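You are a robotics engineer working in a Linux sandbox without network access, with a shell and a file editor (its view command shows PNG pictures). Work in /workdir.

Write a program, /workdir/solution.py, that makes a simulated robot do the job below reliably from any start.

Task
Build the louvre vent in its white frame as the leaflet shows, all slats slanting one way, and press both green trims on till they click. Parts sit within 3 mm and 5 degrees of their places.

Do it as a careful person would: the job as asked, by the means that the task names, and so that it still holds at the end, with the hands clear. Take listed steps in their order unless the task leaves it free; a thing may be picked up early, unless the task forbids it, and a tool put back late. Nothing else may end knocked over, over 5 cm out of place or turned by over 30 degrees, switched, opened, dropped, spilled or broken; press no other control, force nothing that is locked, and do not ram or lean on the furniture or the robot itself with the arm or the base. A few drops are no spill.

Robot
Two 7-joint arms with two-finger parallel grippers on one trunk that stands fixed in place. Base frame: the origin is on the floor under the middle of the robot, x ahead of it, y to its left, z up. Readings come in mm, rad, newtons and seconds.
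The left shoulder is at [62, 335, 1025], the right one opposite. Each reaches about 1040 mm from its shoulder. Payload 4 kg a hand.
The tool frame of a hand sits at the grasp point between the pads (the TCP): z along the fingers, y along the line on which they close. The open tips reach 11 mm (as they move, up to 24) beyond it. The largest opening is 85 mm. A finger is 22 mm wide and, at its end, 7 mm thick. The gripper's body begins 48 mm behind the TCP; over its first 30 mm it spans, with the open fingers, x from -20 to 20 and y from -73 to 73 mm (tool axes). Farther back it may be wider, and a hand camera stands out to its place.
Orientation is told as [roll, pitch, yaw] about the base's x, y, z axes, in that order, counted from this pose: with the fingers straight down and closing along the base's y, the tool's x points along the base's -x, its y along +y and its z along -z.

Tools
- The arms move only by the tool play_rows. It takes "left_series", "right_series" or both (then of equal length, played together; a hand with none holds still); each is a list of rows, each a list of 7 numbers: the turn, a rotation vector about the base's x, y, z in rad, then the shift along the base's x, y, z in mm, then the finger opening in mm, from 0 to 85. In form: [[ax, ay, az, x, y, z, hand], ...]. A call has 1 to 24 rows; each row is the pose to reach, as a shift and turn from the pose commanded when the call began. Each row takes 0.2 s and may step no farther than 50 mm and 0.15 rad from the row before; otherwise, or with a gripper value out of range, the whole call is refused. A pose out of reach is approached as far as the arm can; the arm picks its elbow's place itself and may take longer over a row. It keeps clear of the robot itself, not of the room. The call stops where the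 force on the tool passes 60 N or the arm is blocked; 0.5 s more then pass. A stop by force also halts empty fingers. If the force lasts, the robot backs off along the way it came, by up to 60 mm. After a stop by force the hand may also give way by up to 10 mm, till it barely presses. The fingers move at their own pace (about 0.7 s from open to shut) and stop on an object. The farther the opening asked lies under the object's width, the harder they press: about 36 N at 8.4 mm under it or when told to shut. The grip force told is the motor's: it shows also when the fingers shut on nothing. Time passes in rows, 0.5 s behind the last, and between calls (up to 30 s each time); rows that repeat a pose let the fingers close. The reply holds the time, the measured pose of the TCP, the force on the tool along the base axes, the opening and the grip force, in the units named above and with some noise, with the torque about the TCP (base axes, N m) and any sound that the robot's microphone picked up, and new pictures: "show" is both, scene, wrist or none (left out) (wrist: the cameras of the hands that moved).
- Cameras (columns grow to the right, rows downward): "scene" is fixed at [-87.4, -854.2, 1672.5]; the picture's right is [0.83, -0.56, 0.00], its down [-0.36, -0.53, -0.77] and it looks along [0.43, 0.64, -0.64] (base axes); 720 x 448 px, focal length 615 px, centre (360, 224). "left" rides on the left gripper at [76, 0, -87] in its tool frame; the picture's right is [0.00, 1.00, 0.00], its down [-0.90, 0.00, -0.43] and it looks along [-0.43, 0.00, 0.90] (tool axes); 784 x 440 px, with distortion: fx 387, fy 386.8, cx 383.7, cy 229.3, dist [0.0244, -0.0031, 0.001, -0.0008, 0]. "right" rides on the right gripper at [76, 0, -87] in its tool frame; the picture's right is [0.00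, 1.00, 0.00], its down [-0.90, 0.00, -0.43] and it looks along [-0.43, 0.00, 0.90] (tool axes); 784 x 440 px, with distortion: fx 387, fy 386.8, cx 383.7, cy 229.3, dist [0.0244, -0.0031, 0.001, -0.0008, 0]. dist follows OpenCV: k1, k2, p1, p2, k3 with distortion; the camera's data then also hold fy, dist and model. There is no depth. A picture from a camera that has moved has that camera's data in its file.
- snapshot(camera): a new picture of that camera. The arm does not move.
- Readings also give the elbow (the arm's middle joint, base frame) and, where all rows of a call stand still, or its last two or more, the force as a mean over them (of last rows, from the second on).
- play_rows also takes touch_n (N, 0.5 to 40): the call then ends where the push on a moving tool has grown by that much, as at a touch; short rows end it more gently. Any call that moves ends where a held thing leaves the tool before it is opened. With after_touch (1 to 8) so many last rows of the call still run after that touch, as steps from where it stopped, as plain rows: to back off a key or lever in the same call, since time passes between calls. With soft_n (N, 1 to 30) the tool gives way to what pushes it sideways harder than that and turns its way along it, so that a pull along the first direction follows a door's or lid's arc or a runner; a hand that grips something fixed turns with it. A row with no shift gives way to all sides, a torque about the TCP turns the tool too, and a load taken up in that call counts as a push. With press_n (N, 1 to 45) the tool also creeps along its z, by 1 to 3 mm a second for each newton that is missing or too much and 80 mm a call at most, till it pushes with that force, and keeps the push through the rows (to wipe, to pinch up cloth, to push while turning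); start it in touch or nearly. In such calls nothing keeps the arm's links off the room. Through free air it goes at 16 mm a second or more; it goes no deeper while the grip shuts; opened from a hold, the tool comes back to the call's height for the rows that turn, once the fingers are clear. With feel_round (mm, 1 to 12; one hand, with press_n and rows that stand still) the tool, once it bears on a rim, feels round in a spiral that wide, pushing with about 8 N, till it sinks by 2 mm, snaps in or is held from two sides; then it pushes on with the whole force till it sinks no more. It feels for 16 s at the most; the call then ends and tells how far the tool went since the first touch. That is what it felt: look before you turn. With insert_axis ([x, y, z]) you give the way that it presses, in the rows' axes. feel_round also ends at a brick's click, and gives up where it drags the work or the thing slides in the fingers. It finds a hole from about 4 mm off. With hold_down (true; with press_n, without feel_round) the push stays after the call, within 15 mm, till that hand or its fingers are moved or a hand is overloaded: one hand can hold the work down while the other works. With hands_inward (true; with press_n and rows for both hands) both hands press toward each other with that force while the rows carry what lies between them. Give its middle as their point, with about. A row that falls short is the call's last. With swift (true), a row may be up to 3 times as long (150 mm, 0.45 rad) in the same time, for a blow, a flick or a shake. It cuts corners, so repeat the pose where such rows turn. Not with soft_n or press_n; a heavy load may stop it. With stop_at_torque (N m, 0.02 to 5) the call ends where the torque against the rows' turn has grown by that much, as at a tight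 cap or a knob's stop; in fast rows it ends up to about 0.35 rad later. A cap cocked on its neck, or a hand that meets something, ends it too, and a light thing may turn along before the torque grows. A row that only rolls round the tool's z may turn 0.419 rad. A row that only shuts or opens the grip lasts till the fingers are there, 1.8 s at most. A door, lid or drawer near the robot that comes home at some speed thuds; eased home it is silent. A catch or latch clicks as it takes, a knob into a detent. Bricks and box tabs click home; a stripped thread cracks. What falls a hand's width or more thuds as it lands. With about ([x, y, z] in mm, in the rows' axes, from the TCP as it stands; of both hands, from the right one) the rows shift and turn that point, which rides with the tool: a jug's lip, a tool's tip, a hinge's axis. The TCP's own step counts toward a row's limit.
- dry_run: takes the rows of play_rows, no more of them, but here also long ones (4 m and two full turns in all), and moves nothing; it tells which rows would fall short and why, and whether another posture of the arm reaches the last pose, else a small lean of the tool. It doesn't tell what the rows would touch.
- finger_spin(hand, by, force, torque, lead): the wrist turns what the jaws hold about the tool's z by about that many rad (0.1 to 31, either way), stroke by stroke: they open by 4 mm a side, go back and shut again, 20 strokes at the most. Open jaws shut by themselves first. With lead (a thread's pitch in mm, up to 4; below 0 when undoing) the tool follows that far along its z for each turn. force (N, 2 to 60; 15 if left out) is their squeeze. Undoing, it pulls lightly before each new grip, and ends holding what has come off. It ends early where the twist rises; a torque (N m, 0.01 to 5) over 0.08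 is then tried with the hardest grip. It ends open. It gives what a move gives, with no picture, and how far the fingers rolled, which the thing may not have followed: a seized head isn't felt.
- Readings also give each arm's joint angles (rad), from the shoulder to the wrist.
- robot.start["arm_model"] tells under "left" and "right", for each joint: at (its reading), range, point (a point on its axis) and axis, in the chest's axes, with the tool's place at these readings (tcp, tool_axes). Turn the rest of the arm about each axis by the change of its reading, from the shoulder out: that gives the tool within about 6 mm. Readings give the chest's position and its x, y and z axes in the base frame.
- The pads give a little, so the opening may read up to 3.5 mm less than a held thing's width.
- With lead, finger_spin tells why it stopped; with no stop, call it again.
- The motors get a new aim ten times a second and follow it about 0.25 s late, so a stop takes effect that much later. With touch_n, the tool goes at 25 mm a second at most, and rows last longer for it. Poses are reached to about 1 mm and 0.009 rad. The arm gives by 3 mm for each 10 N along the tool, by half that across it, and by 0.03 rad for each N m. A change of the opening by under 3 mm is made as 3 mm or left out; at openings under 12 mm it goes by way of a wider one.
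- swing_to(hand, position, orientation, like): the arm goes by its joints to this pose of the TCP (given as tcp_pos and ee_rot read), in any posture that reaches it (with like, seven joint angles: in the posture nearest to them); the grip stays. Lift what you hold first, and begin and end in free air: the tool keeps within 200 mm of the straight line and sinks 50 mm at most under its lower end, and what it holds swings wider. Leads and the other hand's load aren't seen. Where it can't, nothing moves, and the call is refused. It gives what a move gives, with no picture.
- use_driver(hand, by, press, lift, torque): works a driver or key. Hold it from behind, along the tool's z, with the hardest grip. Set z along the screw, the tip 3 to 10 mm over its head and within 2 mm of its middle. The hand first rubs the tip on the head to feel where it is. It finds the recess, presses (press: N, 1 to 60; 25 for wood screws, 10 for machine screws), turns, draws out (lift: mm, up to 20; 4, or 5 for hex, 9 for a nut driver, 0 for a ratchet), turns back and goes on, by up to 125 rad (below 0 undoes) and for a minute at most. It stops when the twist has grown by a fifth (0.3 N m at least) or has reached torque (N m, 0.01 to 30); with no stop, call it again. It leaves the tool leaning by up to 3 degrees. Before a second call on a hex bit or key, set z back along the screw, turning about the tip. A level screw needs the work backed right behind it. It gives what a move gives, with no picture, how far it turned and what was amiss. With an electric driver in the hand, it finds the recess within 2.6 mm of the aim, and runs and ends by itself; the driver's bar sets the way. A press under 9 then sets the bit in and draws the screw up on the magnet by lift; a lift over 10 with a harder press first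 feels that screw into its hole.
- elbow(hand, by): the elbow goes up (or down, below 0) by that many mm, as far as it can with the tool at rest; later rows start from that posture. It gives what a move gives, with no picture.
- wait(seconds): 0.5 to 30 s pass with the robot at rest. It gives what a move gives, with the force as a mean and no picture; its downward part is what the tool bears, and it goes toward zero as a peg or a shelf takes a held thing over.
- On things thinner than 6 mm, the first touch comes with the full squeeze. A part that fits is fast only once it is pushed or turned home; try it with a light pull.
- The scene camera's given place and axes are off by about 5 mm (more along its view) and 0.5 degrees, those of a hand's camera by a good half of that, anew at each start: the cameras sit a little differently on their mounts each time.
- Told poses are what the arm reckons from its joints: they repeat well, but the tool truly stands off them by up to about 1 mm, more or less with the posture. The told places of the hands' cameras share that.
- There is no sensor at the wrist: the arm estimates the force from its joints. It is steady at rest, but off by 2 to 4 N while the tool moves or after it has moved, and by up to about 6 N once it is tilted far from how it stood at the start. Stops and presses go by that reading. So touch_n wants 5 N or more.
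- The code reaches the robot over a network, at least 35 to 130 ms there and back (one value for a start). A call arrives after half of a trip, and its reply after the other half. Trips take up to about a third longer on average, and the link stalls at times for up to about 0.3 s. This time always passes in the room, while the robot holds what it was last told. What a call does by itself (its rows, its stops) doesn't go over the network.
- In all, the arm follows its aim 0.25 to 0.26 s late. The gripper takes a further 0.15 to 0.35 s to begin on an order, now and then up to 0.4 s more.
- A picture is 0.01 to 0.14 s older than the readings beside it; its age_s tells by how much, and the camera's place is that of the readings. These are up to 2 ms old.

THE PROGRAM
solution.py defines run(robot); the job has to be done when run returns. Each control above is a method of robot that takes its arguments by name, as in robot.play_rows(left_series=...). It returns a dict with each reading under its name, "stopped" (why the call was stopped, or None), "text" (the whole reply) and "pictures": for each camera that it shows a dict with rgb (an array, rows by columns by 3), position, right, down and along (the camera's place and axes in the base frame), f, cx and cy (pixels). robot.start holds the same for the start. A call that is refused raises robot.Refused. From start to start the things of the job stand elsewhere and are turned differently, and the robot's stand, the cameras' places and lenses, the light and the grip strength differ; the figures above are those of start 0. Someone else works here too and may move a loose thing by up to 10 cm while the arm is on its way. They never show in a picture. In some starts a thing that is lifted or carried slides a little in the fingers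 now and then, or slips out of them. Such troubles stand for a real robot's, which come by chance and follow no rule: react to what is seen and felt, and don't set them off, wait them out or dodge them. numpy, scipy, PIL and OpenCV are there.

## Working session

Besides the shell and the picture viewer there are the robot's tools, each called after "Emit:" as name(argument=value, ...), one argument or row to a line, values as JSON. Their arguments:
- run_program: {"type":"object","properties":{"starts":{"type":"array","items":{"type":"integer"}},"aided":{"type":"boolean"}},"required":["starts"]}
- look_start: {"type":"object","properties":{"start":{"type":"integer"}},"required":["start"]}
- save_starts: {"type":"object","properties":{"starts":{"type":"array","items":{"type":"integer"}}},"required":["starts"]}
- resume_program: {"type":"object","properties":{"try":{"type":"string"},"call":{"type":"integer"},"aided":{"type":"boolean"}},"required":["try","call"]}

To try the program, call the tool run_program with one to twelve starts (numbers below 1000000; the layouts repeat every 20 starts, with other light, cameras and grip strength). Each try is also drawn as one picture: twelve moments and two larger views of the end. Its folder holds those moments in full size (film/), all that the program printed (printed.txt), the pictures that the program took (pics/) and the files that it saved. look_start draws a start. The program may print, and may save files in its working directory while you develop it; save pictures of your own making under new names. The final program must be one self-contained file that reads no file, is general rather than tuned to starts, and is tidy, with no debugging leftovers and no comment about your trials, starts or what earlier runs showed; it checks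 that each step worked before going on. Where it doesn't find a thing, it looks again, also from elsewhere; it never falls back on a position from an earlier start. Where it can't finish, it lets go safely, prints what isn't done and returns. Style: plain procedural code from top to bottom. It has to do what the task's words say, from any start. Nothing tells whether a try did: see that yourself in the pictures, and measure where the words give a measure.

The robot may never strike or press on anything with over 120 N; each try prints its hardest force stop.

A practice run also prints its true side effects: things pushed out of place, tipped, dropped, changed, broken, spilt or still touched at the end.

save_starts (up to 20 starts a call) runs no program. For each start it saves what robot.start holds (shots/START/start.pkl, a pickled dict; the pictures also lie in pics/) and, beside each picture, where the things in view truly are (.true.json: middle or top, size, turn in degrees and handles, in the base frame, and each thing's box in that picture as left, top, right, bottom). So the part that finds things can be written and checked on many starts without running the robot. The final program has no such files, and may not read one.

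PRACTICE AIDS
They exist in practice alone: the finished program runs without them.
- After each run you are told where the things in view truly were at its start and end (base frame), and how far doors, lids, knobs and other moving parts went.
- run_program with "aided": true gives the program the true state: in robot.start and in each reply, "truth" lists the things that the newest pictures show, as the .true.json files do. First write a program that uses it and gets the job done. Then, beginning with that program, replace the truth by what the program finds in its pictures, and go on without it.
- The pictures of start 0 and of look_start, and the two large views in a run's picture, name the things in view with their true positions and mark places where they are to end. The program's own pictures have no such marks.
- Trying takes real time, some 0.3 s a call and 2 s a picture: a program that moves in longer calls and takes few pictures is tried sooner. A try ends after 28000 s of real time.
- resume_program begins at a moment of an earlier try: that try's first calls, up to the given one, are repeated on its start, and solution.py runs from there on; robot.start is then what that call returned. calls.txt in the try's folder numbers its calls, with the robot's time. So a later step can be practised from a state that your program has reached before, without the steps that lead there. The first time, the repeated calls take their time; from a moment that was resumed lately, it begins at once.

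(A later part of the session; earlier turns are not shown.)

View /workdir/m0.png

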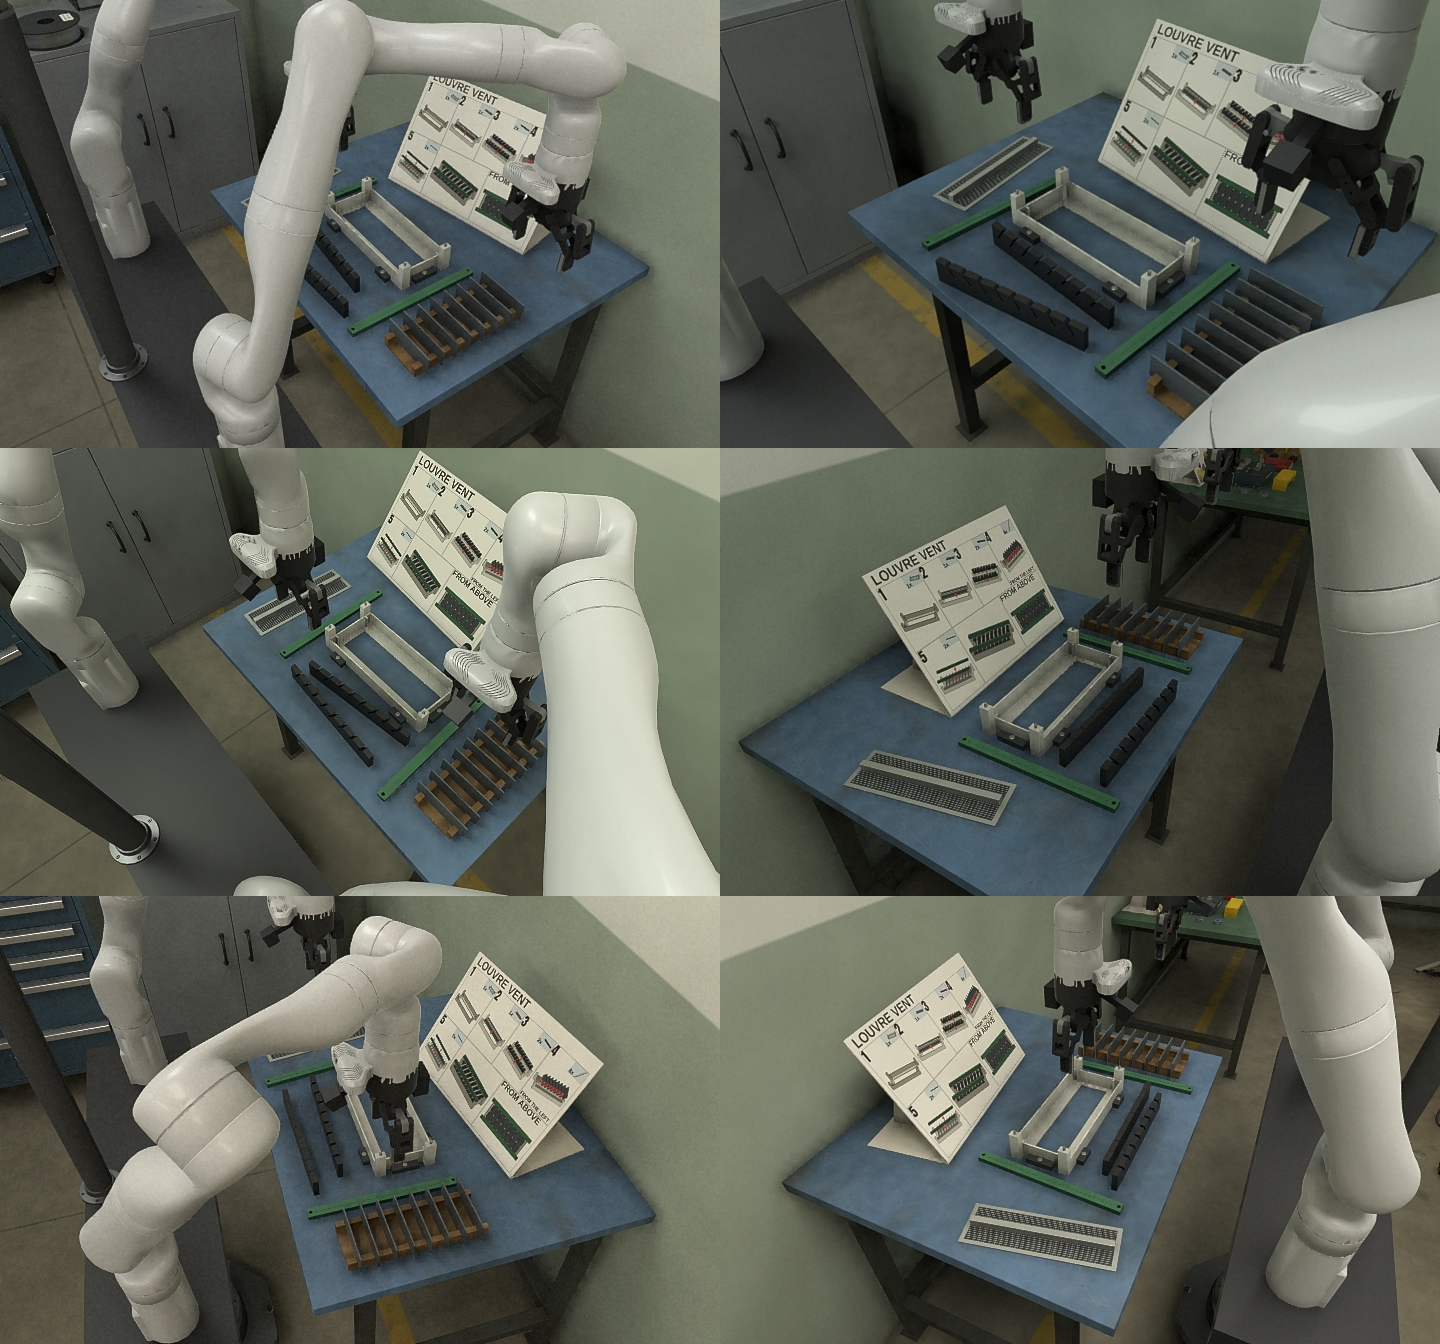

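View /workdir/m1.png

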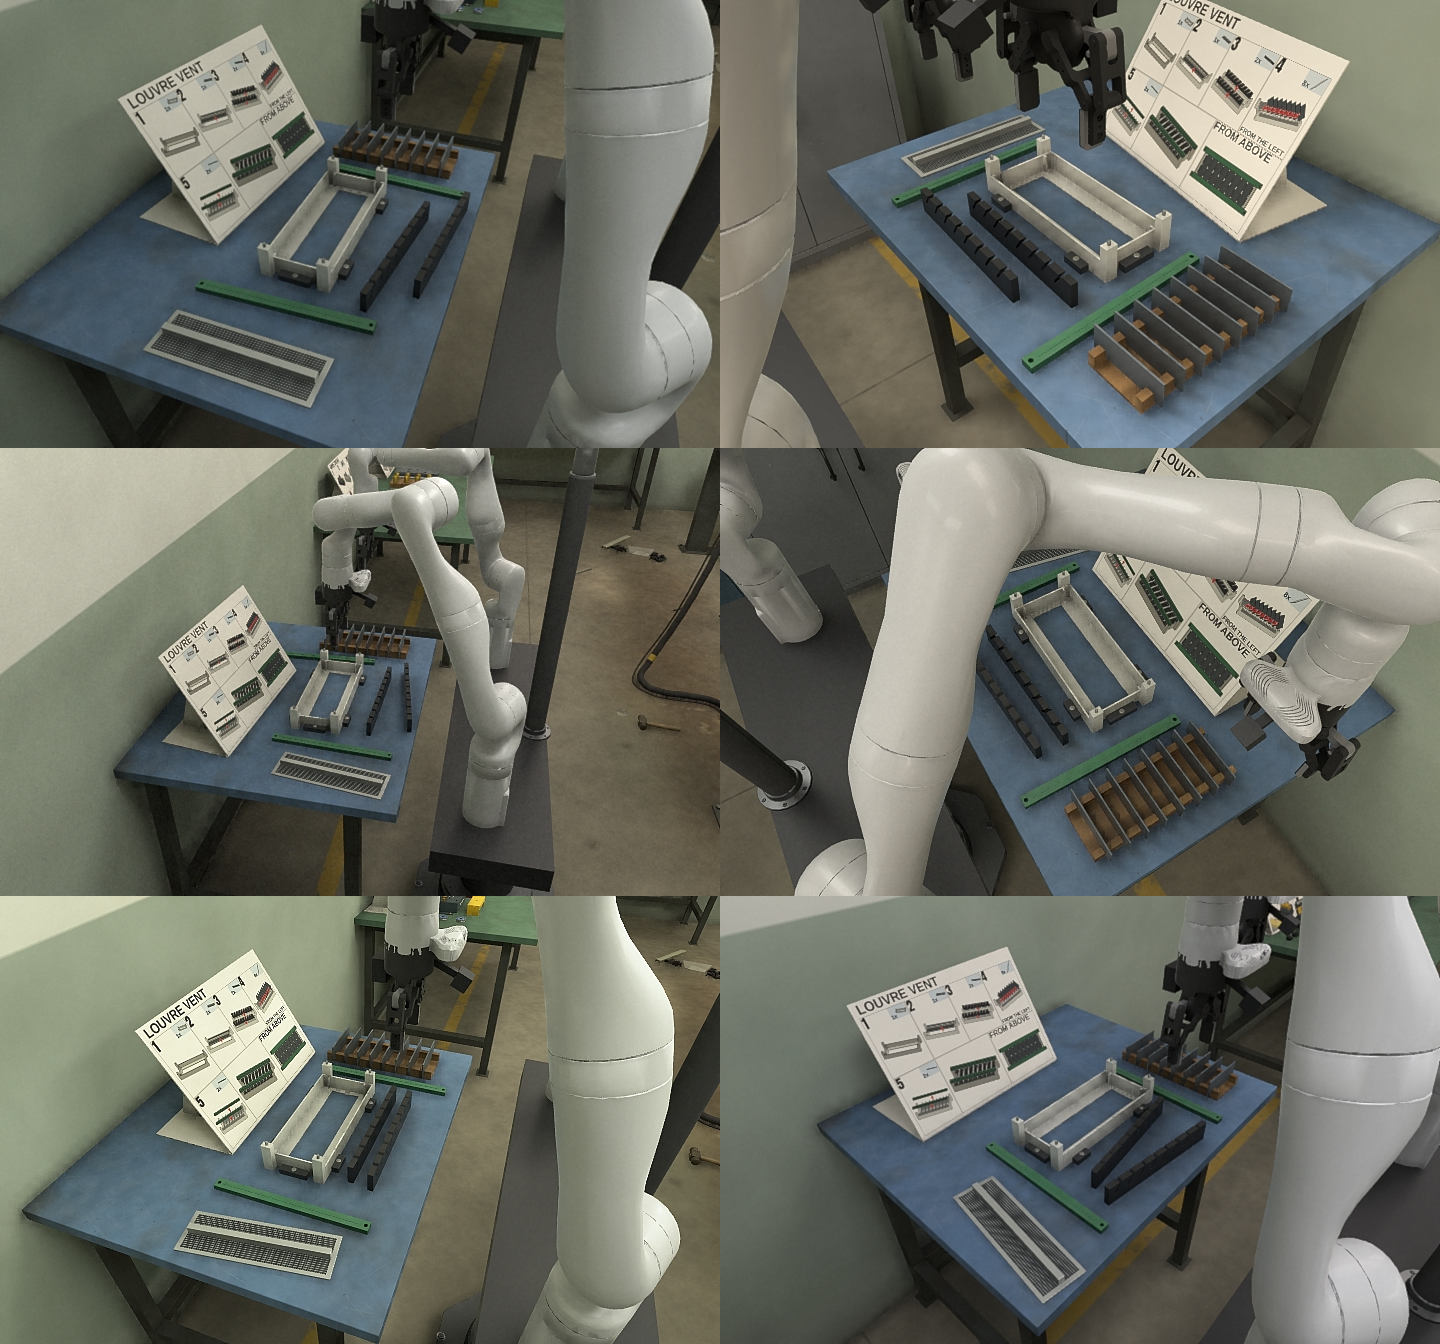

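```bash
mkdir -p /workdir/dev; cd /workdir; cat > dev/base.py <<'EOF'
import numpy as np, cv2, pickle
from scipy.spatial.transform import Rotation as Rot
DOWN = np.diag([-1.0, 1.0, -1.0])
S = {}
def note(r):
    S['r'] = r
    return r
def pose(h):
    r = S['r']
    return np.array(r[h+'_tcp_pos'], float), Rot.from_euler('xyz', r[h+'_ee_rot'])
def rot(roll=0, pitch=0, yaw=0):
    return Rot.from_euler('xyz', [roll, pitch, yaw], degrees=True)
def move(robot, h, p, R=None, grip=None, step=40, turn=0.13, hold=0, **kw):
    if grip is not None: S[h+'g'] = grip
    g = S.get(h+'g', 85)
    while True:
        p0, R0 = pose(h)
        d = np.array(p, float) - p0
        w = (R * R0.inv()).as_rotvec() if R is not None else np.zeros(3)
        n = max(1, int(np.ceil(max(np.linalg.norm(d)/step, np.linalg.norm(w)/turn))))
        m = min(n, 24-hold)
        rows = [[*map(float, w*(i+1)/n), *map(float, d*(i+1)/n), g] for i in range(m)]
        rows += [rows[-1]]*hold
        r = note(robot.play_rows(**{h+'_series': rows}, **kw))
        if r['stopped']: print('STOP', r['stopped'])
        if m == n or r['stopped']: return r
def snap(robot, h, name=None):
    r = note(robot.snapshot(camera=h))
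    pic = r['pictures'][h]
    if name:
        pickle.dump({'pic': pic, 'truth': r.get('truth'), 'r': {k:v for k,v in r.items() if k not in ('pictures','truth')}}, open(name+'.pkl','wb'))
    return pic
def camgo(robot, h, target, dist, R, px=(0,0)):
    """put the camera so that target is on its axis at dist"""
    T = R.as_matrix() @ DOWN
    al = T @ np.array([-0.433, 0, 0.901]); dn = T @ np.array([-0.901, 0, -0.433]); rt = T @ np.array([0,1.,0])
    v = al + rt*px[0]/387 + dn*px[1]/387
    c = np.array(target) - v*dist
    return move(robot, h, c - T @ np.array([76, 0, -87.]), R)
EOF
cat dev/base.py > solution.py; cat >> solution.py <<'EOF'
def run(robot):
    note(robot.start)
    print(robot.start['truth'])
    print({k:v for k,v in robot.start['pictures']['left'].items() if k!='rgb'})
    c = np.array([843, 24, 873.]); yaw = 10
    Z = rot(0,0,yaw)
    u = Z.apply([0,-1,0]); v = Z.apply([0.58,0,0.81])
    R = Z*rot(0,-42,0)
    r = camgo(robot,'left', c, 380, R, (0,-80)); print(r['text'])
    snap(robot,'left','leaf')
    R = Z*rot(0,-48,0)
    for j, b in enumerate((70,-75)):
        for i, a in enumerate((-140,-45,45,140) if j==0 else (140,0,-140)):
            r = camgo(robot,'left', c+u*a+v*b, 175, R, (0,-110))
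            snap(robot,'left',f'leaf{j}{i}')
    print(S['r']['text'])
EOF
```

```text
(no output)
```

Emit:
run_program(
  starts=[0],
  aided=true,
)

```text
start 0: the program crashed; ended at 2 s after 2 calls; force stops 0; side effects: none; picture: runs/002_start0/film.png
truly, at the start (base frame, mm): insect screen middle [484.0, 321.0, 749.0], turned 13.0 degrees; slat holder middle [345.0, 2.0, 762.0], turned -86.0 degrees; slat holder middle [421.0, 49.0, 762.0], turned -94.0 degrees; louvre slat middle [399.0, -282.0, 769.0], turned 0.0 degrees; louvre slat middle [433.0, -282.0, 769.0], turned 0.0 degrees; louvre slat middle [467.0, -282.0, 769.0], turned 0.0 degrees; louvre slat middle [501.0, -282.0, 769.0], turned 0.0 degrees; louvre slat middle [535.0, -282.0, 769.0], turned 0.0 degrees; louvre slat middle [569.0, -282.0, 769.0], turned 0.0 degrees; louvre slat middle [603.0, -282.0, 769.0], turned 0.0 degrees; louvre slat middle [637.0, -282.0, 769.0], turned 0.0 degrees; cover trim middle [518.0, 222.0, 746.0], turned 0.0 degrees; cover trim middle [493.0, -177.0, 746.0], turned 0.0 degrees; louvre frame middle [558.0, 20.0, 775.0], turned -90.0 degrees; louvre leaflet middle [843.0, 24.0, 873.0], turned -80.0 degrees
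truly, at the end (base frame, mm): insect screen middle [484.0, 321.0, 749.0], turned 13.0 degrees; slat holder middle [345.0, 2.0, 762.0], turned -86.0 degrees; slat holder middle [421.0, 49.0, 762.0], turned -94.0 degrees; louvre slat middle [399.0, -282.0, 769.0], turned 0.0 degrees; louvre slat middle [433.0, -282.0, 769.0], turned 0.0 degrees; louvre slat middle [467.0, -282.0, 769.0], turned 0.0 degrees; louvre slat middle [501.0, -282.0, 769.0], turned 0.0 degrees; louvre slat middle [535.0, -282.0, 769.0], turned 0.0 degrees; louvre slat middle [569.0, -282.0, 769.0], turned 0.0 degrees; louvre slat middle [603.0, -282.0, 769.0], turned 0.0 degrees; louvre slat middle [637.0, -282.0, 769.0], turned 0.0 degrees; cover trim middle [518.0, 222.0, 746.0], turned 0.0 degrees; cover trim middle [493.0, -177.0, 746.0], turned 0.0 degrees; louvre leaflet middle [843.0, 24.0, 873.0], turned -80.0 degrees; louvre frame middle [558.0, 20.0, 775.0], turned -90.0 degrees
ouvre slat', 'centre': [637.0, -282.0, 769.0], 'size': [3.0, 121.0, 42.0], 'yaw': 0.0, 'tilt': 0, 'foot_top_z': [748.0, 790.0]}, {'name': 'cover trim', 'centre': [518.0, 222.0, 746.0], 'size': [314.0, 21.0, 13.0], 'yaw': 0.0, 'tilt': 0, 'foot_top_z': [740.0, 753.0]}, {'name': 'cover trim', 'centre': [493.0, -177.0, 746.0], 'size': [314.0, 21.0, 13.0], 'yaw': 0.0, 'tilt': 0, 'foot_top_z': [740.0, 753.0]}, {'name': 'louvre frame', 'centre': [558.0, 20.0, 775.0], 'size': [314.0, 130.0, 70.0], 'yaw': -90.0, 'tilt': 0, 'foot_top_z': [740.0, 810.0]}, {'name': 'louvre leaflet', 'centre': [843.0, 24.0, 873.0], 'size': [420.0, 193.0, 265.0], 'yaw': -80.0, 'tilt': 0, 'foot_top_z': [740.0, 1005.0]}]
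{'position': array([ 377.6,   73.5, 1115.1]), 'right': array([-1.2e-03,  1.0e+00,  7.0e-04]), 'down': array([9.016e-01, 8.000e-04, 4.326e-01]), 'along': array([ 0.4326,  0.0011, -0.9016]), 'f': 387.0, 'cx': 383.7, 'cy': 229.3, 'fy': 386.8, 'dist': array([ 0.0244, -0.0031,  0.001 , -0.0008,  0.    ]), 'model': 'radial', 'age_s': 0.031}
t: 1.8
left_tcp_pos: [639.4, -12.0, 1076.3]
left_ee_rot: [-0.002, -0.728, 0.171]
left_force: [0.7, -0.5, 0.4]
left_ft_torque: [0.06, 0.26, 0.11]
left_finger_gap: 85.3
left_gripper_force: 0.1
left_joint angles: [0.726, 0.572, -0.103, 1.23, 0.77, 1.021, 1.861]
left_elbow: [233.9, 183.1, 1379.0]
right_tcp_pos: [538.3, -415.7, 1043.1]
right_ee_rot: [0.0, -0.002, 0.0]
right_force: [-0.2, 0.3, 0.8]
right_ft_torque: [0.01, 0.01, 0.19]
right_finger_gap: 85.3
right_gripper_force: 0.0
right_joint angles: [0.372, 0.539, 0.956, 1.337, -0.436, 1.48, -2.59]
right_elbow: [268.1, -257.0, 1383.0]
left joints allow a turn about the tool's z of: [1.222, -5.934]
chest position: [-0.0, -0.1, 1024.6]
chest axes: [[1.0, 0.0, 0.0], [0.0, 1.0, 0.0], [0.0, 0.0, 1.0]]
Traceback (most recent call last):
  File "solution.py", line 53, in run
    r = camgo(robot,'left', c+u*a+v*b, 175, R, (0,-110))
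  File "solution.py", line 39, in camgo
    return move(robot, h, c - T @ np.array([76, 0, -87.]), R)
  File "solution.py", line 17, in move
    p0, R0 = pose(h)
             ~~~~^^^
  File "solution.py", line 10, in pose
    return np.array(r[h+'_tcp_pos'], float), Rot.from_euler('xyz', r[h+'_ee_rot'])
                    ~^^^^^^^^^^^^^^
KeyError: 'left_tcp_pos'
```

```bash
cd /workdir; python3 - <<'EOF'
import re
for f in ('dev/base.py','solution.py'):
    s=open(f).read()
    s=s.replace("    S['r'] = r\n    return r","    S.setdefault('r', {}).update(r)\n    return r")
    s=s.replace("{k:v for k,v in r.items() if k not in","{k:v for k,v in S['r'].items() if k not in")
    s=s.replace("    print(robot.start['truth'])\n","")
    open(f,'w').write(s)
EOF
ls -R runs | head -30
```

```text
runs:
002_start0

runs/002_start0:
calls.txt
film
film.png
leaf.pkl
pics
printed.txt
solution.py

runs/002_start0/film:
00_0s.png
01_0s.png
02_0s.png
03_0s.png
04_0s.png
05_0s.png
06_2s.png
07_2s.png
08_2s.png
09_2s.png
10_2s.png
11_2s.png

runs/002_start0/pics:
000_left.json
000_left.png
000_right.json
```

Emit:
run_program(
  starts=[0],
  aided=true,
)

```text
start 0: the program ran to its end; ended at 14 s after 16 calls; force stops 0; side effects: none; picture: runs/003_start0/film.png
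truly, at the start (base frame, mm): insect screen middle [484.0, 321.0, 749.0], turned 13.0 degrees; slat holder middle [345.0, 2.0, 762.0], turned -86.0 degrees; slat holder middle [421.0, 49.0, 762.0], turned -94.0 degrees; louvre slat middle [399.0, -282.0, 769.0], turned 0.0 degrees; louvre slat middle [433.0, -282.0, 769.0], turned 0.0 degrees; louvre slat middle [467.0, -282.0, 769.0], turned 0.0 degrees; louvre slat middle [501.0, -282.0, 769.0], turned 0.0 degrees; louvre slat middle [535.0, -282.0, 769.0], turned 0.0 degrees; louvre slat middle [569.0, -282.0, 769.0], turned 0.0 degrees; louvre slat middle [603.0, -282.0, 769.0], turned 0.0 degrees; louvre slat middle [637.0, -282.0, 769.0], turned 0.0 degrees; cover trim middle [518.0, 222.0, 746.0], turned 0.0 degrees; cover trim middle [493.0, -177.0, 746.0], turned 0.0 degrees; louvre frame middle [558.0, 20.0, 775.0], turned -90.0 degrees; louvre leaflet middle [843.0, 24.0, 873.0], turned -80.0 degrees
truly, at the end (base frame, mm): insect screen middle [484.0, 321.0, 749.0], turned 13.0 degrees; slat holder middle [345.0, 2.0, 762.0], turned -86.0 degrees; slat holder middle [421.0, 49.0, 762.0], turned -94.0 degrees; louvre slat middle [399.0, -282.0, 769.0], turned 0.0 degrees; louvre slat middle [433.0, -282.0, 769.0], turned 0.0 degrees; louvre slat middle [467.0, -282.0, 769.0], turned 0.0 degrees; louvre slat middle [501.0, -282.0, 769.0], turned 0.0 degrees; louvre slat middle [535.0, -282.0, 769.0], turned 0.0 degrees; louvre slat middle [569.0, -282.0, 769.0], turned 0.0 degrees; louvre slat middle [603.0, -282.0, 769.0], turned 0.0 degrees; louvre slat middle [637.0, -282.0, 769.0], turned 0.0 degrees; cover trim middle [518.0, 222.0, 746.0], turned 0.0 degrees; cover trim middle [493.0,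 -177.0, 746.0], turned 0.0 degrees; louvre leaflet middle [843.0, 24.0, 873.0], turned -80.0 degrees; louvre frame middle [558.0, 20.0, 775.0], turned -90.0 degrees
{'position': array([ 377.6,   73.5, 1115.1]), 'right': array([-1.2e-03,  1.0e+00,  7.0e-04]), 'down': array([9.016e-01, 8.000e-04, 4.326e-01]), 'along': array([ 0.4326,  0.0011, -0.9016]), 'f': 387.0, 'cx': 383.7, 'cy': 229.3, 'fy': 386.8, 'dist': array([ 0.0244, -0.0031,  0.001 , -0.0008,  0.    ]), 'model': 'radial', 'age_s': 0.031}
t: 1.9
left_tcp_pos: [639.3, -12.3, 1076.2]
left_ee_rot: [0.003, -0.729, 0.174]
left_force: [-1.1, -0.2, 0.8]
left_ft_torque: [0.02, 0.13, 0.02]
left_finger_gap: 85.3
left_gripper_force: 0.1
left_joint angles: [0.733, 0.578, -0.098, 1.223, 0.773, 1.031, 1.854]
left_elbow: [233.9, 180.1, 1378.0]
right_tcp_pos: [538.3, -415.8, 1043.1]
right_ee_rot: [0.0, -0.002, 0.0]
right_force: [-0.1, 0.3, -0.3]
right_ft_torque: [-0.01, -0.02, 0.12]
right_finger_gap: 85.3
right_gripper_force: 0.0
right_joint angles: [0.372, 0.539, 0.956, 1.337, -0.436, 1.48, -2.59]
right_elbow: [268.1, -257.0, 1383.0]
left joints allow a turn about the tool's z of: [1.222, -5.934]
chest position: [-0.0, -0.1, 1024.6]
chest axes: [[1.0, -0.0001, 0.0], [0.0001, 1.0, 0.0], [0.0, 0.0, 1.0]]
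taken
```

```bash
cd /workdir; cat runs/003_start0/calls.txt | cut -c1-200; cat > dev/mont.py <<'EOF'
import sys, pickle, cv2, numpy as np
def load(f):
    if f.endswith('.pkl'): return pickle.load(open(f,'rb'))['pic']['rgb'][:,:,::-1]
    return cv2.imread(f)
if __name__=='__main__':
    out=sys.argv[1]; cols=int(sys.argv[2]); sc=float(sys.argv[3]); flip=int(sys.argv[4]); fs=sys.argv[5:]
    ims=[load(f) for f in fs]
    if flip&1: ims=[i[::-1,::-1] for i in ims]
    if flip&2: ims=[(255*(i/255.)**0.55).astype(np.uint8) for i in ims]
    ims=[cv2.resize(np.ascontiguousarray(i),None,fx=sc,fy=sc,interpolation=cv2.INTER_CUBIC if sc>1 else cv2.INTER_AREA) for i in ims]
    H=max(i.shape[0] for i in ims); W=max(i.shape[1] for i in ims)
    ims=[cv2.copyMakeBorder(i,0,H-i.shape[0],0,W-i.shape[1],0) for i in ims]
    for i,f in zip(ims,fs): cv2.putText(i,f.split('/')[-1],(5,15),0,0.5,(0,255,255),1)
    while len(ims)%cols: ims.append(ims[0]*0)
    cv2.imwrite(out,np.vstack([np.hstack(ims[i:i+cols]) for i in range(0,len(ims),cols)]))
EOF
R=runs/003_start0; python3 dev/mont.py m0.png 2 1.2 1 $R/leaf0?.pkl;  python3 dev/mont.py m1.png 2 1.2 1 $R/leaf1?.pkl $R/leaf.pkl
```

```text
1 1.9 s play_rows
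2 2.0 s snapshot
3 4.0 s play_rows
4 4.0 s snapshot
5 5.2 s play_rows
6 5.3 s snapshot
7 6.7 s play_rows
8 6.8 s snapshot
9 8.7 s play_rows
10 8.8 s snapshot
11 10.6 s play_rows
12 10.7 s snapshot
13 12.8 s play_rows
14 12.9 s snapshot
15 14.3 s play_rows
16 14.3 s snapshot
```

View /workdir/m0.png

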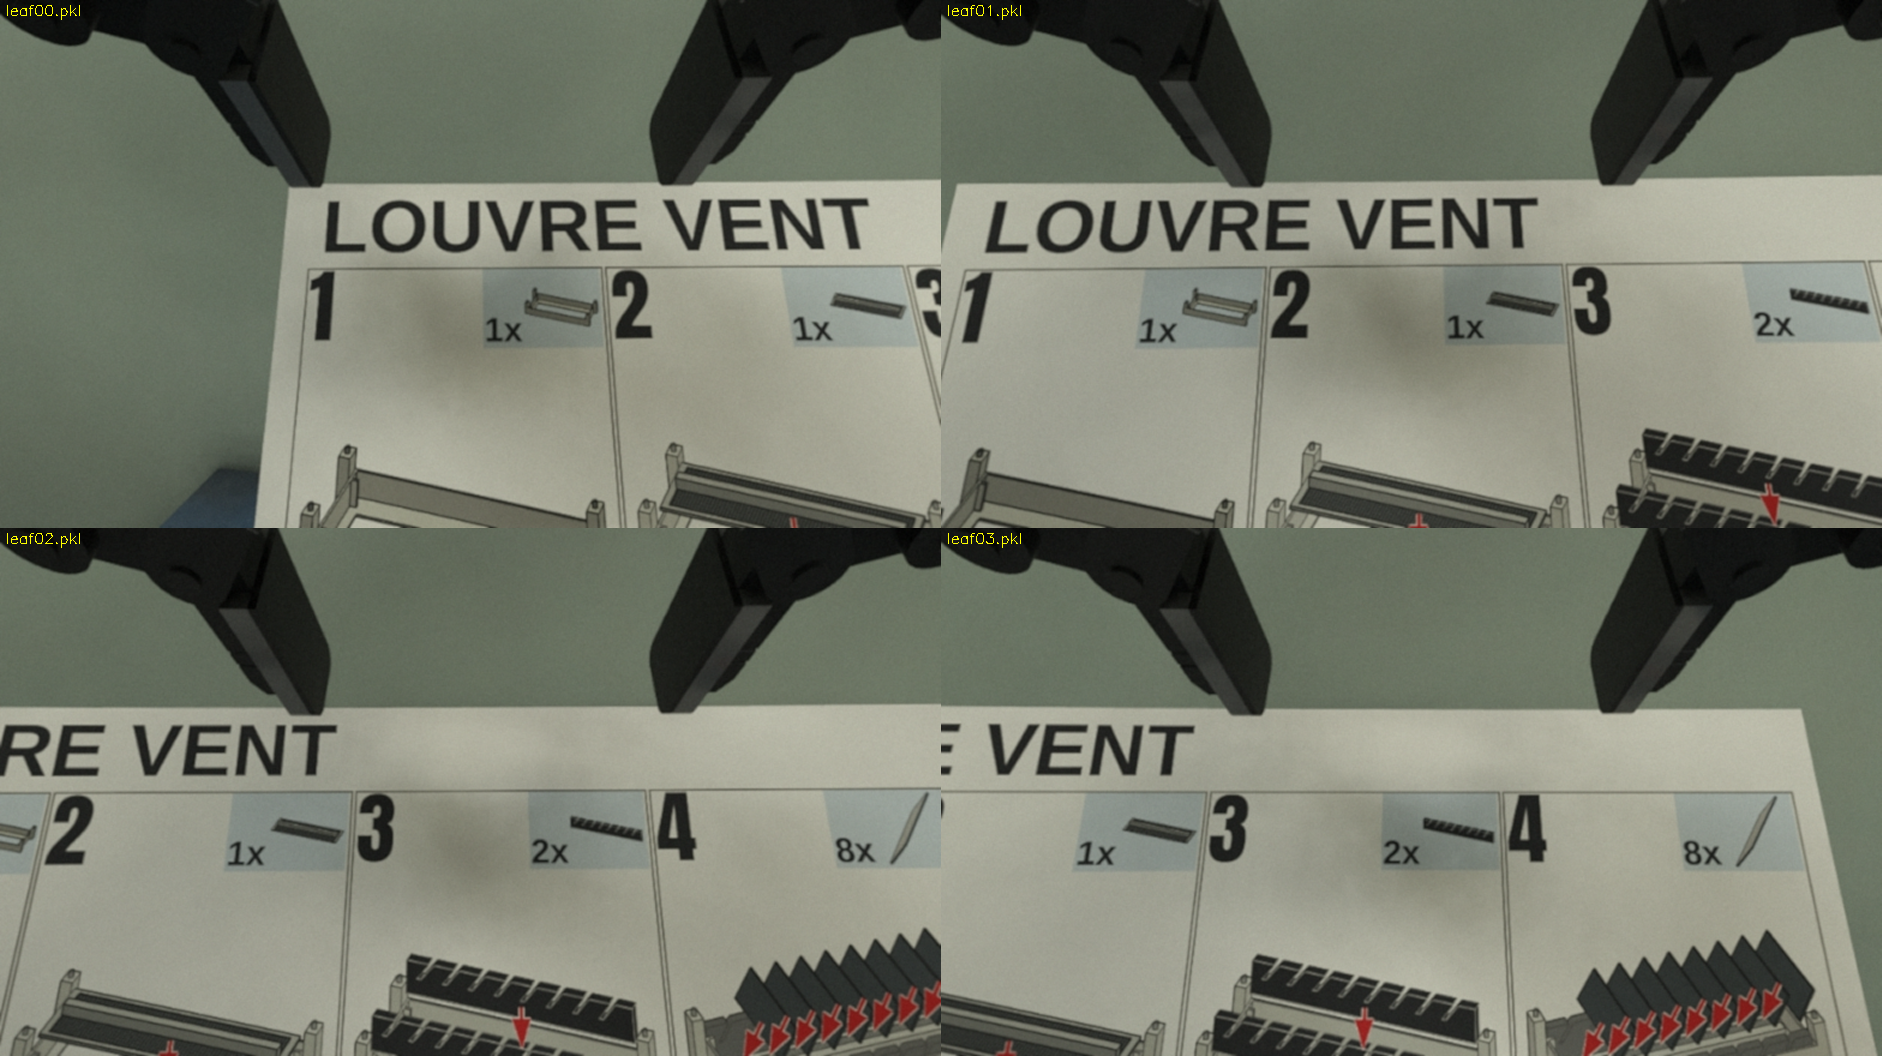

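View /workdir/m1.png

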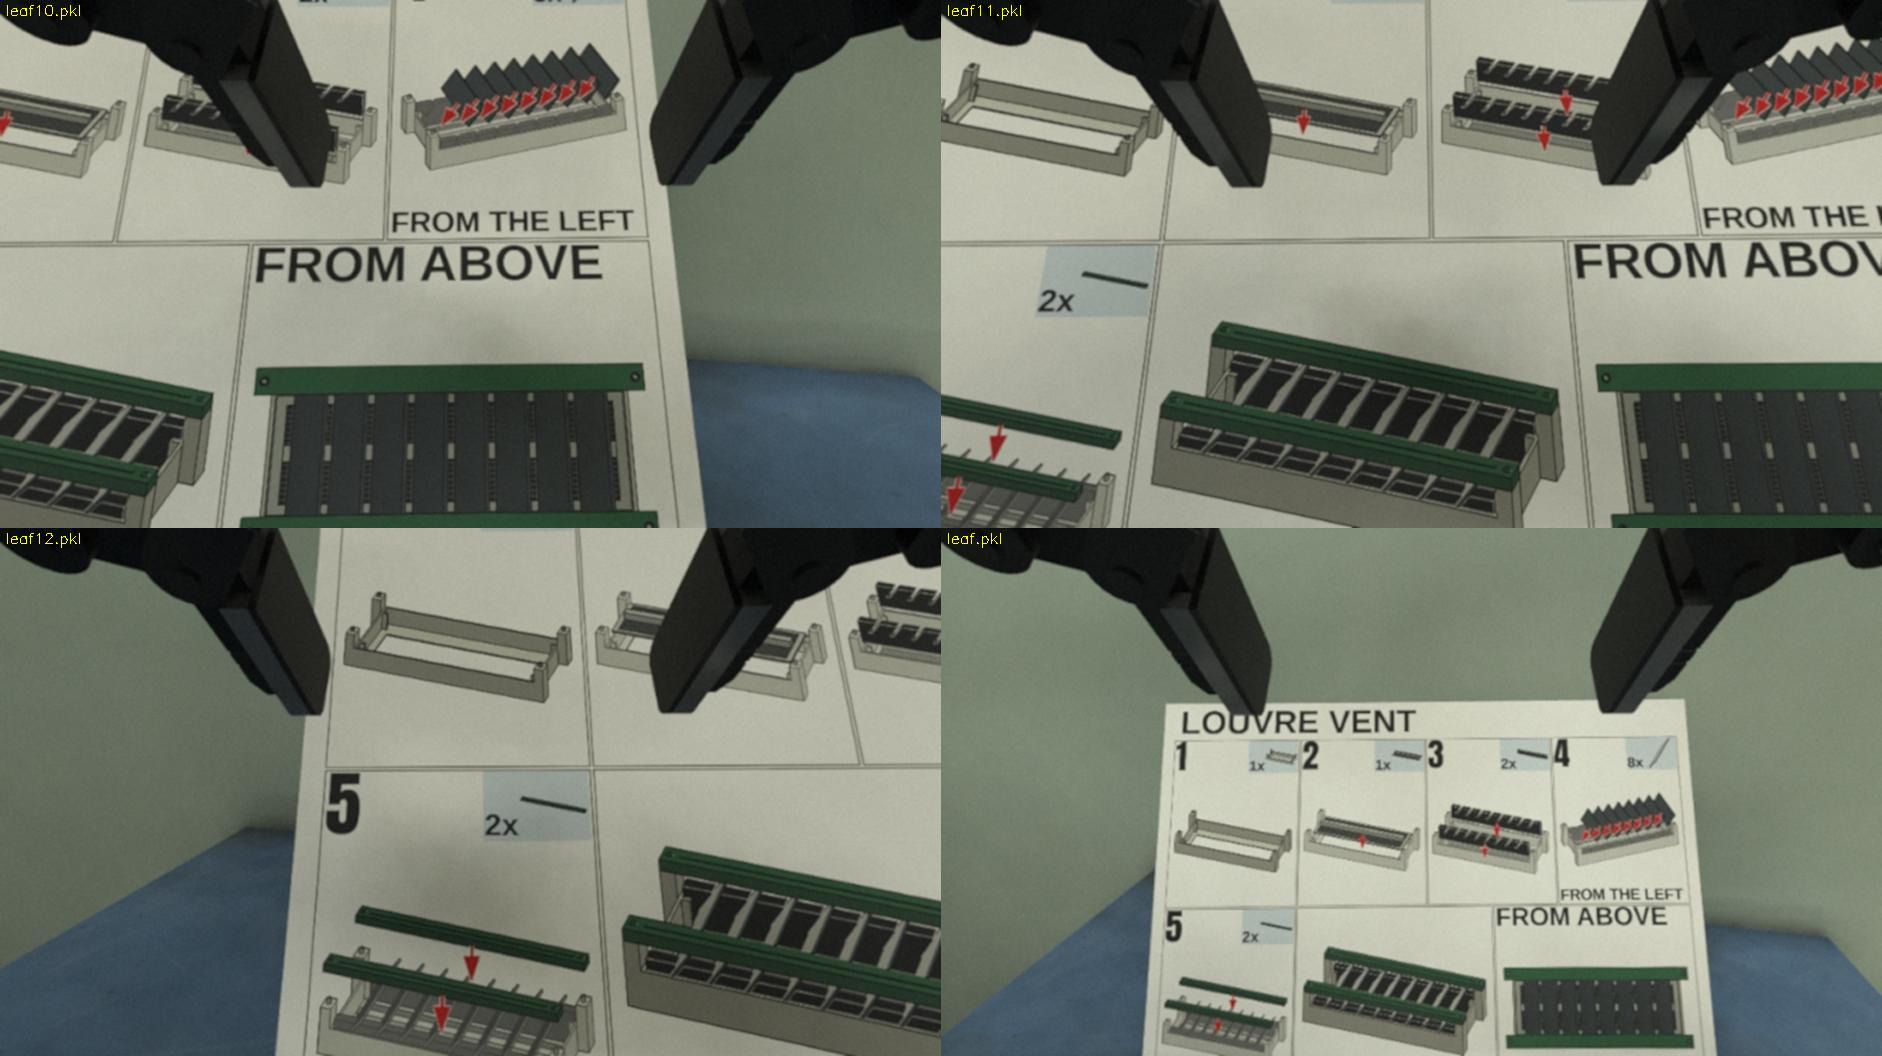

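```bash
cd /workdir; cat dev/base.py > solution.py; cat >> solution.py <<'EOF'
def run(robot):
    note(robot.start)
    h='left'
    move(robot,'right',[400,-550,1050])
    def shot(name, c, d, R, px=(0,-60)):
        r = camgo(robot,h,c,d,R,px)
        robot.wait(seconds=0.5)
        print(name, r[h+'_tcp_pos'], r[h+'_ee_rot'])
        snap(robot,h,name)
    shot('f_top',[558,20,780],260,rot(0,20,0))
    shot('f_l',[558,140,780],170,rot(0,20,0))
    shot('f_r',[558,-100,780],170,rot(0,20,0))
    shot('f_r2',[558,-120,780],190,rot(0,0,-90))
    shot('f_r3',[558,-120,780],190,rot(0,-15,-60))
    shot('f_front',[558,20,780],250,rot(0,-15,0))
    shot('f_l2',[558,150,780],190,rot(0,0,90))
    shot('f_l3',[558,150,780],190,rot(0,-15,50))
    shot('s_top',[484,321,750],220,rot(0,20,90))
    shot('s_obl',[484,321,750],220,rot(0,-20,90))
    shot('s_end',[400,300,750],200,rot(0,-20,0))
    shot('t_top',[518,222,750],230,rot(0,20,90))
    shot('t_end',[380,222,750],180,rot(0,-10,40))
    shot('h_top',[380,25,770],240,rot(0,20,0))
    shot('h_obl',[345,2,770],220,rot(0,-20,0))
    shot('h_obl2',[345,70,770],170,rot(0,-25,0))
    shot('h_obl3',[345,-70,770],170,rot(0,-25,0))
    move(robot,h,[400,350,1050],rot())
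    h='right'
    shot('r_top',[518,-282,780],260,rot(0,20,-90))
    shot('r_obl',[518,-282,780],240,rot(0,-15,-90))
    shot('r_end',[420,-282,780],190,rot(0,-15,0))
EOF
```

```text
(no output)
```

Emit:
run_program(
  starts=[0],
  aided=true,
)

```text
start 0: the program ran to its end; ended at 72 s after 62 calls; force stops 0; side effects: none; picture: runs/004_start0/film.png
truly, at the start (base frame, mm): insect screen middle [484.0, 321.0, 749.0], turned 13.0 degrees; slat holder middle [345.0, 2.0, 762.0], turned -86.0 degrees; slat holder middle [421.0, 49.0, 762.0], turned -94.0 degrees; louvre slat middle [399.0, -282.0, 769.0], turned 0.0 degrees; louvre slat middle [433.0, -282.0, 769.0], turned 0.0 degrees; louvre slat middle [467.0, -282.0, 769.0], turned 0.0 degrees; louvre slat middle [501.0, -282.0, 769.0], turned 0.0 degrees; louvre slat middle [535.0, -282.0, 769.0], turned 0.0 degrees; louvre slat middle [569.0, -282.0, 769.0], turned 0.0 degrees; louvre slat middle [603.0, -282.0, 769.0], turned 0.0 degrees; louvre slat middle [637.0, -282.0, 769.0], turned 0.0 degrees; cover trim middle [518.0, 222.0, 746.0], turned 0.0 degrees; cover trim middle [493.0, -177.0, 746.0], turned 0.0 degrees; louvre frame middle [558.0, 20.0, 775.0], turned -90.0 degrees; louvre leaflet middle [843.0, 24.0, 873.0], turned -80.0 degrees
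truly, at the end (base frame, mm): insect screen middle [484.0, 321.0, 749.0], turned 13.0 degrees; slat holder middle [345.0, 2.0, 762.0], turned -86.0 degrees; slat holder middle [421.0, 49.0, 762.0], turned -94.0 degrees; louvre slat middle [399.0, -282.0, 769.0], turned 0.0 degrees; louvre slat middle [433.0, -282.0, 769.0], turned 0.0 degrees; louvre slat middle [467.0, -282.0, 769.0], turned 0.0 degrees; louvre slat middle [501.0, -282.0, 769.0], turned 0.0 degrees; louvre slat middle [535.0, -282.0, 769.0], turned 0.0 degrees; louvre slat middle [569.0, -282.0, 769.0], turned 0.0 degrees; louvre slat middle [603.0, -282.0, 769.0], turned 0.0 degrees; louvre slat middle [637.0, -282.0, 769.0], turned 0.0 degrees; cover trim middle [518.0, 222.0, 746.0], turned 0.0 degrees; cover trim middle [493.0, -177.0, 746.0], turned 0.0 degrees; louvre frame middle [558.0, 20.0, 775.0], turned -90.0 degrees
f_top [597.4, 25.8, 943.3] [0.002, 0.312, 0.003]
f_l [608.3, 139.6, 844.7] [-0.011, 0.346, -0.004]
f_r [608.8, 14.5, 843.7] [-0.002, 0.349, -0.007]
f_r2 [582.3, -63.2, 860.7] [-0.075, 0.168, -0.806]
f_r3 [554.4, -115.5, 879.3] [0.007, -0.264, -1.051]
f_front [520.9, 20.3, 929.8] [0.0, -0.265, 0.002]
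f_l2 [557.9, 170.2, 876.8] [-0.002, 0.005, 1.569]
f_l3 [554.9, 145.9, 879.1] [0.0, -0.26, 0.871]
s_top [483.1, 375.0, 864.8] [0.002, 0.351, 1.569]
s_obl [485.2, 288.8, 873.0] [0.0, -0.358, 1.576]
s_end [379.4, 299.8, 855.4] [-0.004, -0.347, -0.002]
t_top [518.4, 276.4, 873.8] [0.007, 0.353, 1.578]
t_end [385.2, 227.0, 840.3] [-0.003, -0.18, 0.693]
h_top [435.2, 24.8, 905.4] [-0.002, 0.359, -0.001]
h_obl [312.9, 2.0, 892.0] [0.002, -0.356, 0.0]
h_obl2 [335.7, 70.4, 851.5] [0.0, -0.433, -0.002]
h_obl3 [336.2, -70.4, 850.4] [0.003, -0.437, 0.002]
r_top [487.1, -391.0, 962.6] [0.058, 0.272, -1.175]
r_obl [488.0, -388.5, 961.5] [0.054, 0.258, -1.175]
r_end [414.2, -281.5, 878.9] [0.0, -0.258, -0.002]
```

```bash
cd /workdir; R=runs/004_start0; python3 dev/mont.py m0.png 2 1.2 1 $R/f_top.pkl $R/f_l.pkl $R/f_r3.pkl $R/f_front.pkl $R/f_l2.pkl $R/f_l3.pkl;  python3 dev/mont.py m1.png 2 1.2 3 $R/s_*.pkl $R/t_*.pkl $R/r_end.pkl; python3 dev/mont.py m2.png 2 1.2 3 $R/h_*.pkl $R/r_top.pkl $R/f_r2.pkl; python3 -c "
import pickle
for n in ('f_top','f_r','f_r2','r_top'):
    d=pickle.load(open('$R/'+n+'.pkl','rb'))['r']
    print(n,{k:v for k,v in d.items() if 'joint' in k or 'elbow' in k or 'tcp' in k})
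"; cat $R/calls.txt | head -30
```

```text
f_top {'left_tcp_pos': [597.4, 25.8, 943.3], 'left_joint angles': [0.429, 1.23, -0.309, 0.126, 0.14, 2.066, 2.613], 'left_elbow': [421.9, 170.0, 1166.9], 'right_tcp_pos': [400.8, -550.3, 1050.1], 'right_joint angles': [0.171, 0.333, 1.035, 1.593, -0.291, 1.381, -2.246], 'right_elbow': [202.1, -313.9, 1421.0], "right joints allow a turn about the tool's z of": [1.571, -5.585], "left joints allow a turn about the tool's z of": [0.349, -5.76]}
f_r {'left_tcp_pos': [608.8, 14.5, 843.7], 'left_joint angles': [0.443, 1.407, -0.215, 0.042, 0.049, 2.005, 2.649], 'left_elbow': [436.9, 156.9, 1095.0], 'right_tcp_pos': [400.7, -550.5, 1050.1], 'right_joint angles': [0.171, 0.333, 1.035, 1.593, -0.291, 1.381, -2.246], 'right_elbow': [202.1, -313.9, 1421.0], "right joints allow a turn about the tool's z of": [1.571, -5.585], "left joints allow a turn about the tool's z of": [0.349, -5.585]}
f_r2 {'left_tcp_pos': [582.3, -63.2, 860.7], 'left_joint angles': [0.497, 1.431, -1.84, 0.354, 1.689, 1.958, 3.068], 'left_elbow': [432.0, 143.0, 1089.1], 'right_tcp_pos': [400.8, -550.4, 1050.1], 'right_joint angles': [0.171, 0.333, 1.035, 1.593, -0.291, 1.381, -2.246], 'right_elbow': [202.1, -313.9, 1421.0], "right joints allow a turn about the tool's z of": [1.571, -5.585], "left joints allow a turn about the tool's z of": [0.0, -6.109]}
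r_top {'left_tcp_pos': [399.3, 349.9, 1050.9], 'left_joint angles': [-0.946, 0.946, -2.021, 1.733, 0.86, 1.824, 2.108], 'left_elbow': [245.9, 612.9, 1276.2], 'right_tcp_pos': [487.1, -391.0, 962.6], 'right_joint angles': [0.442, 1.121, 1.819, 1.614, -1.133, 2.049, -3.056], 'right_elbow': [411.1, -179.1, 1201.9], "right joints allow a turn about the tool's z of": [0.0, -6.283], "left joints allow a turn about the tool's z of": [1.047, -6.109]}
1 2.3 s play_rows
2 4.6 s play_rows
3 5.6 s wait
4 5.7 s snapshot
5 7.2 s play_rows
6 8.4 s wait
7 8.4 s snapshot
8 10.2 s play_rows
9 11.2 s wait
10 11.3 s snapshot
11 15.0 s play_rows
12 16.1 s wait
13 16.1 s snapshot
14 17.6 s play_rows
15 18.6 s wait
16 18.7 s snapshot
17 21.1 s play_rows
18 22.1 s wait
19 22.1 s snapshot
20 25.3 s play_rows
21 26.4 s wait
22 26.4 s snapshot
23 28.2 s play_rows
24 29.2 s wait
25 29.3 s snapshot
26 31.5 s play_rows
27 32.5 s wait
28 32.6 s snapshot
29 34.3 s play_rows
30 35.4 s wait
```

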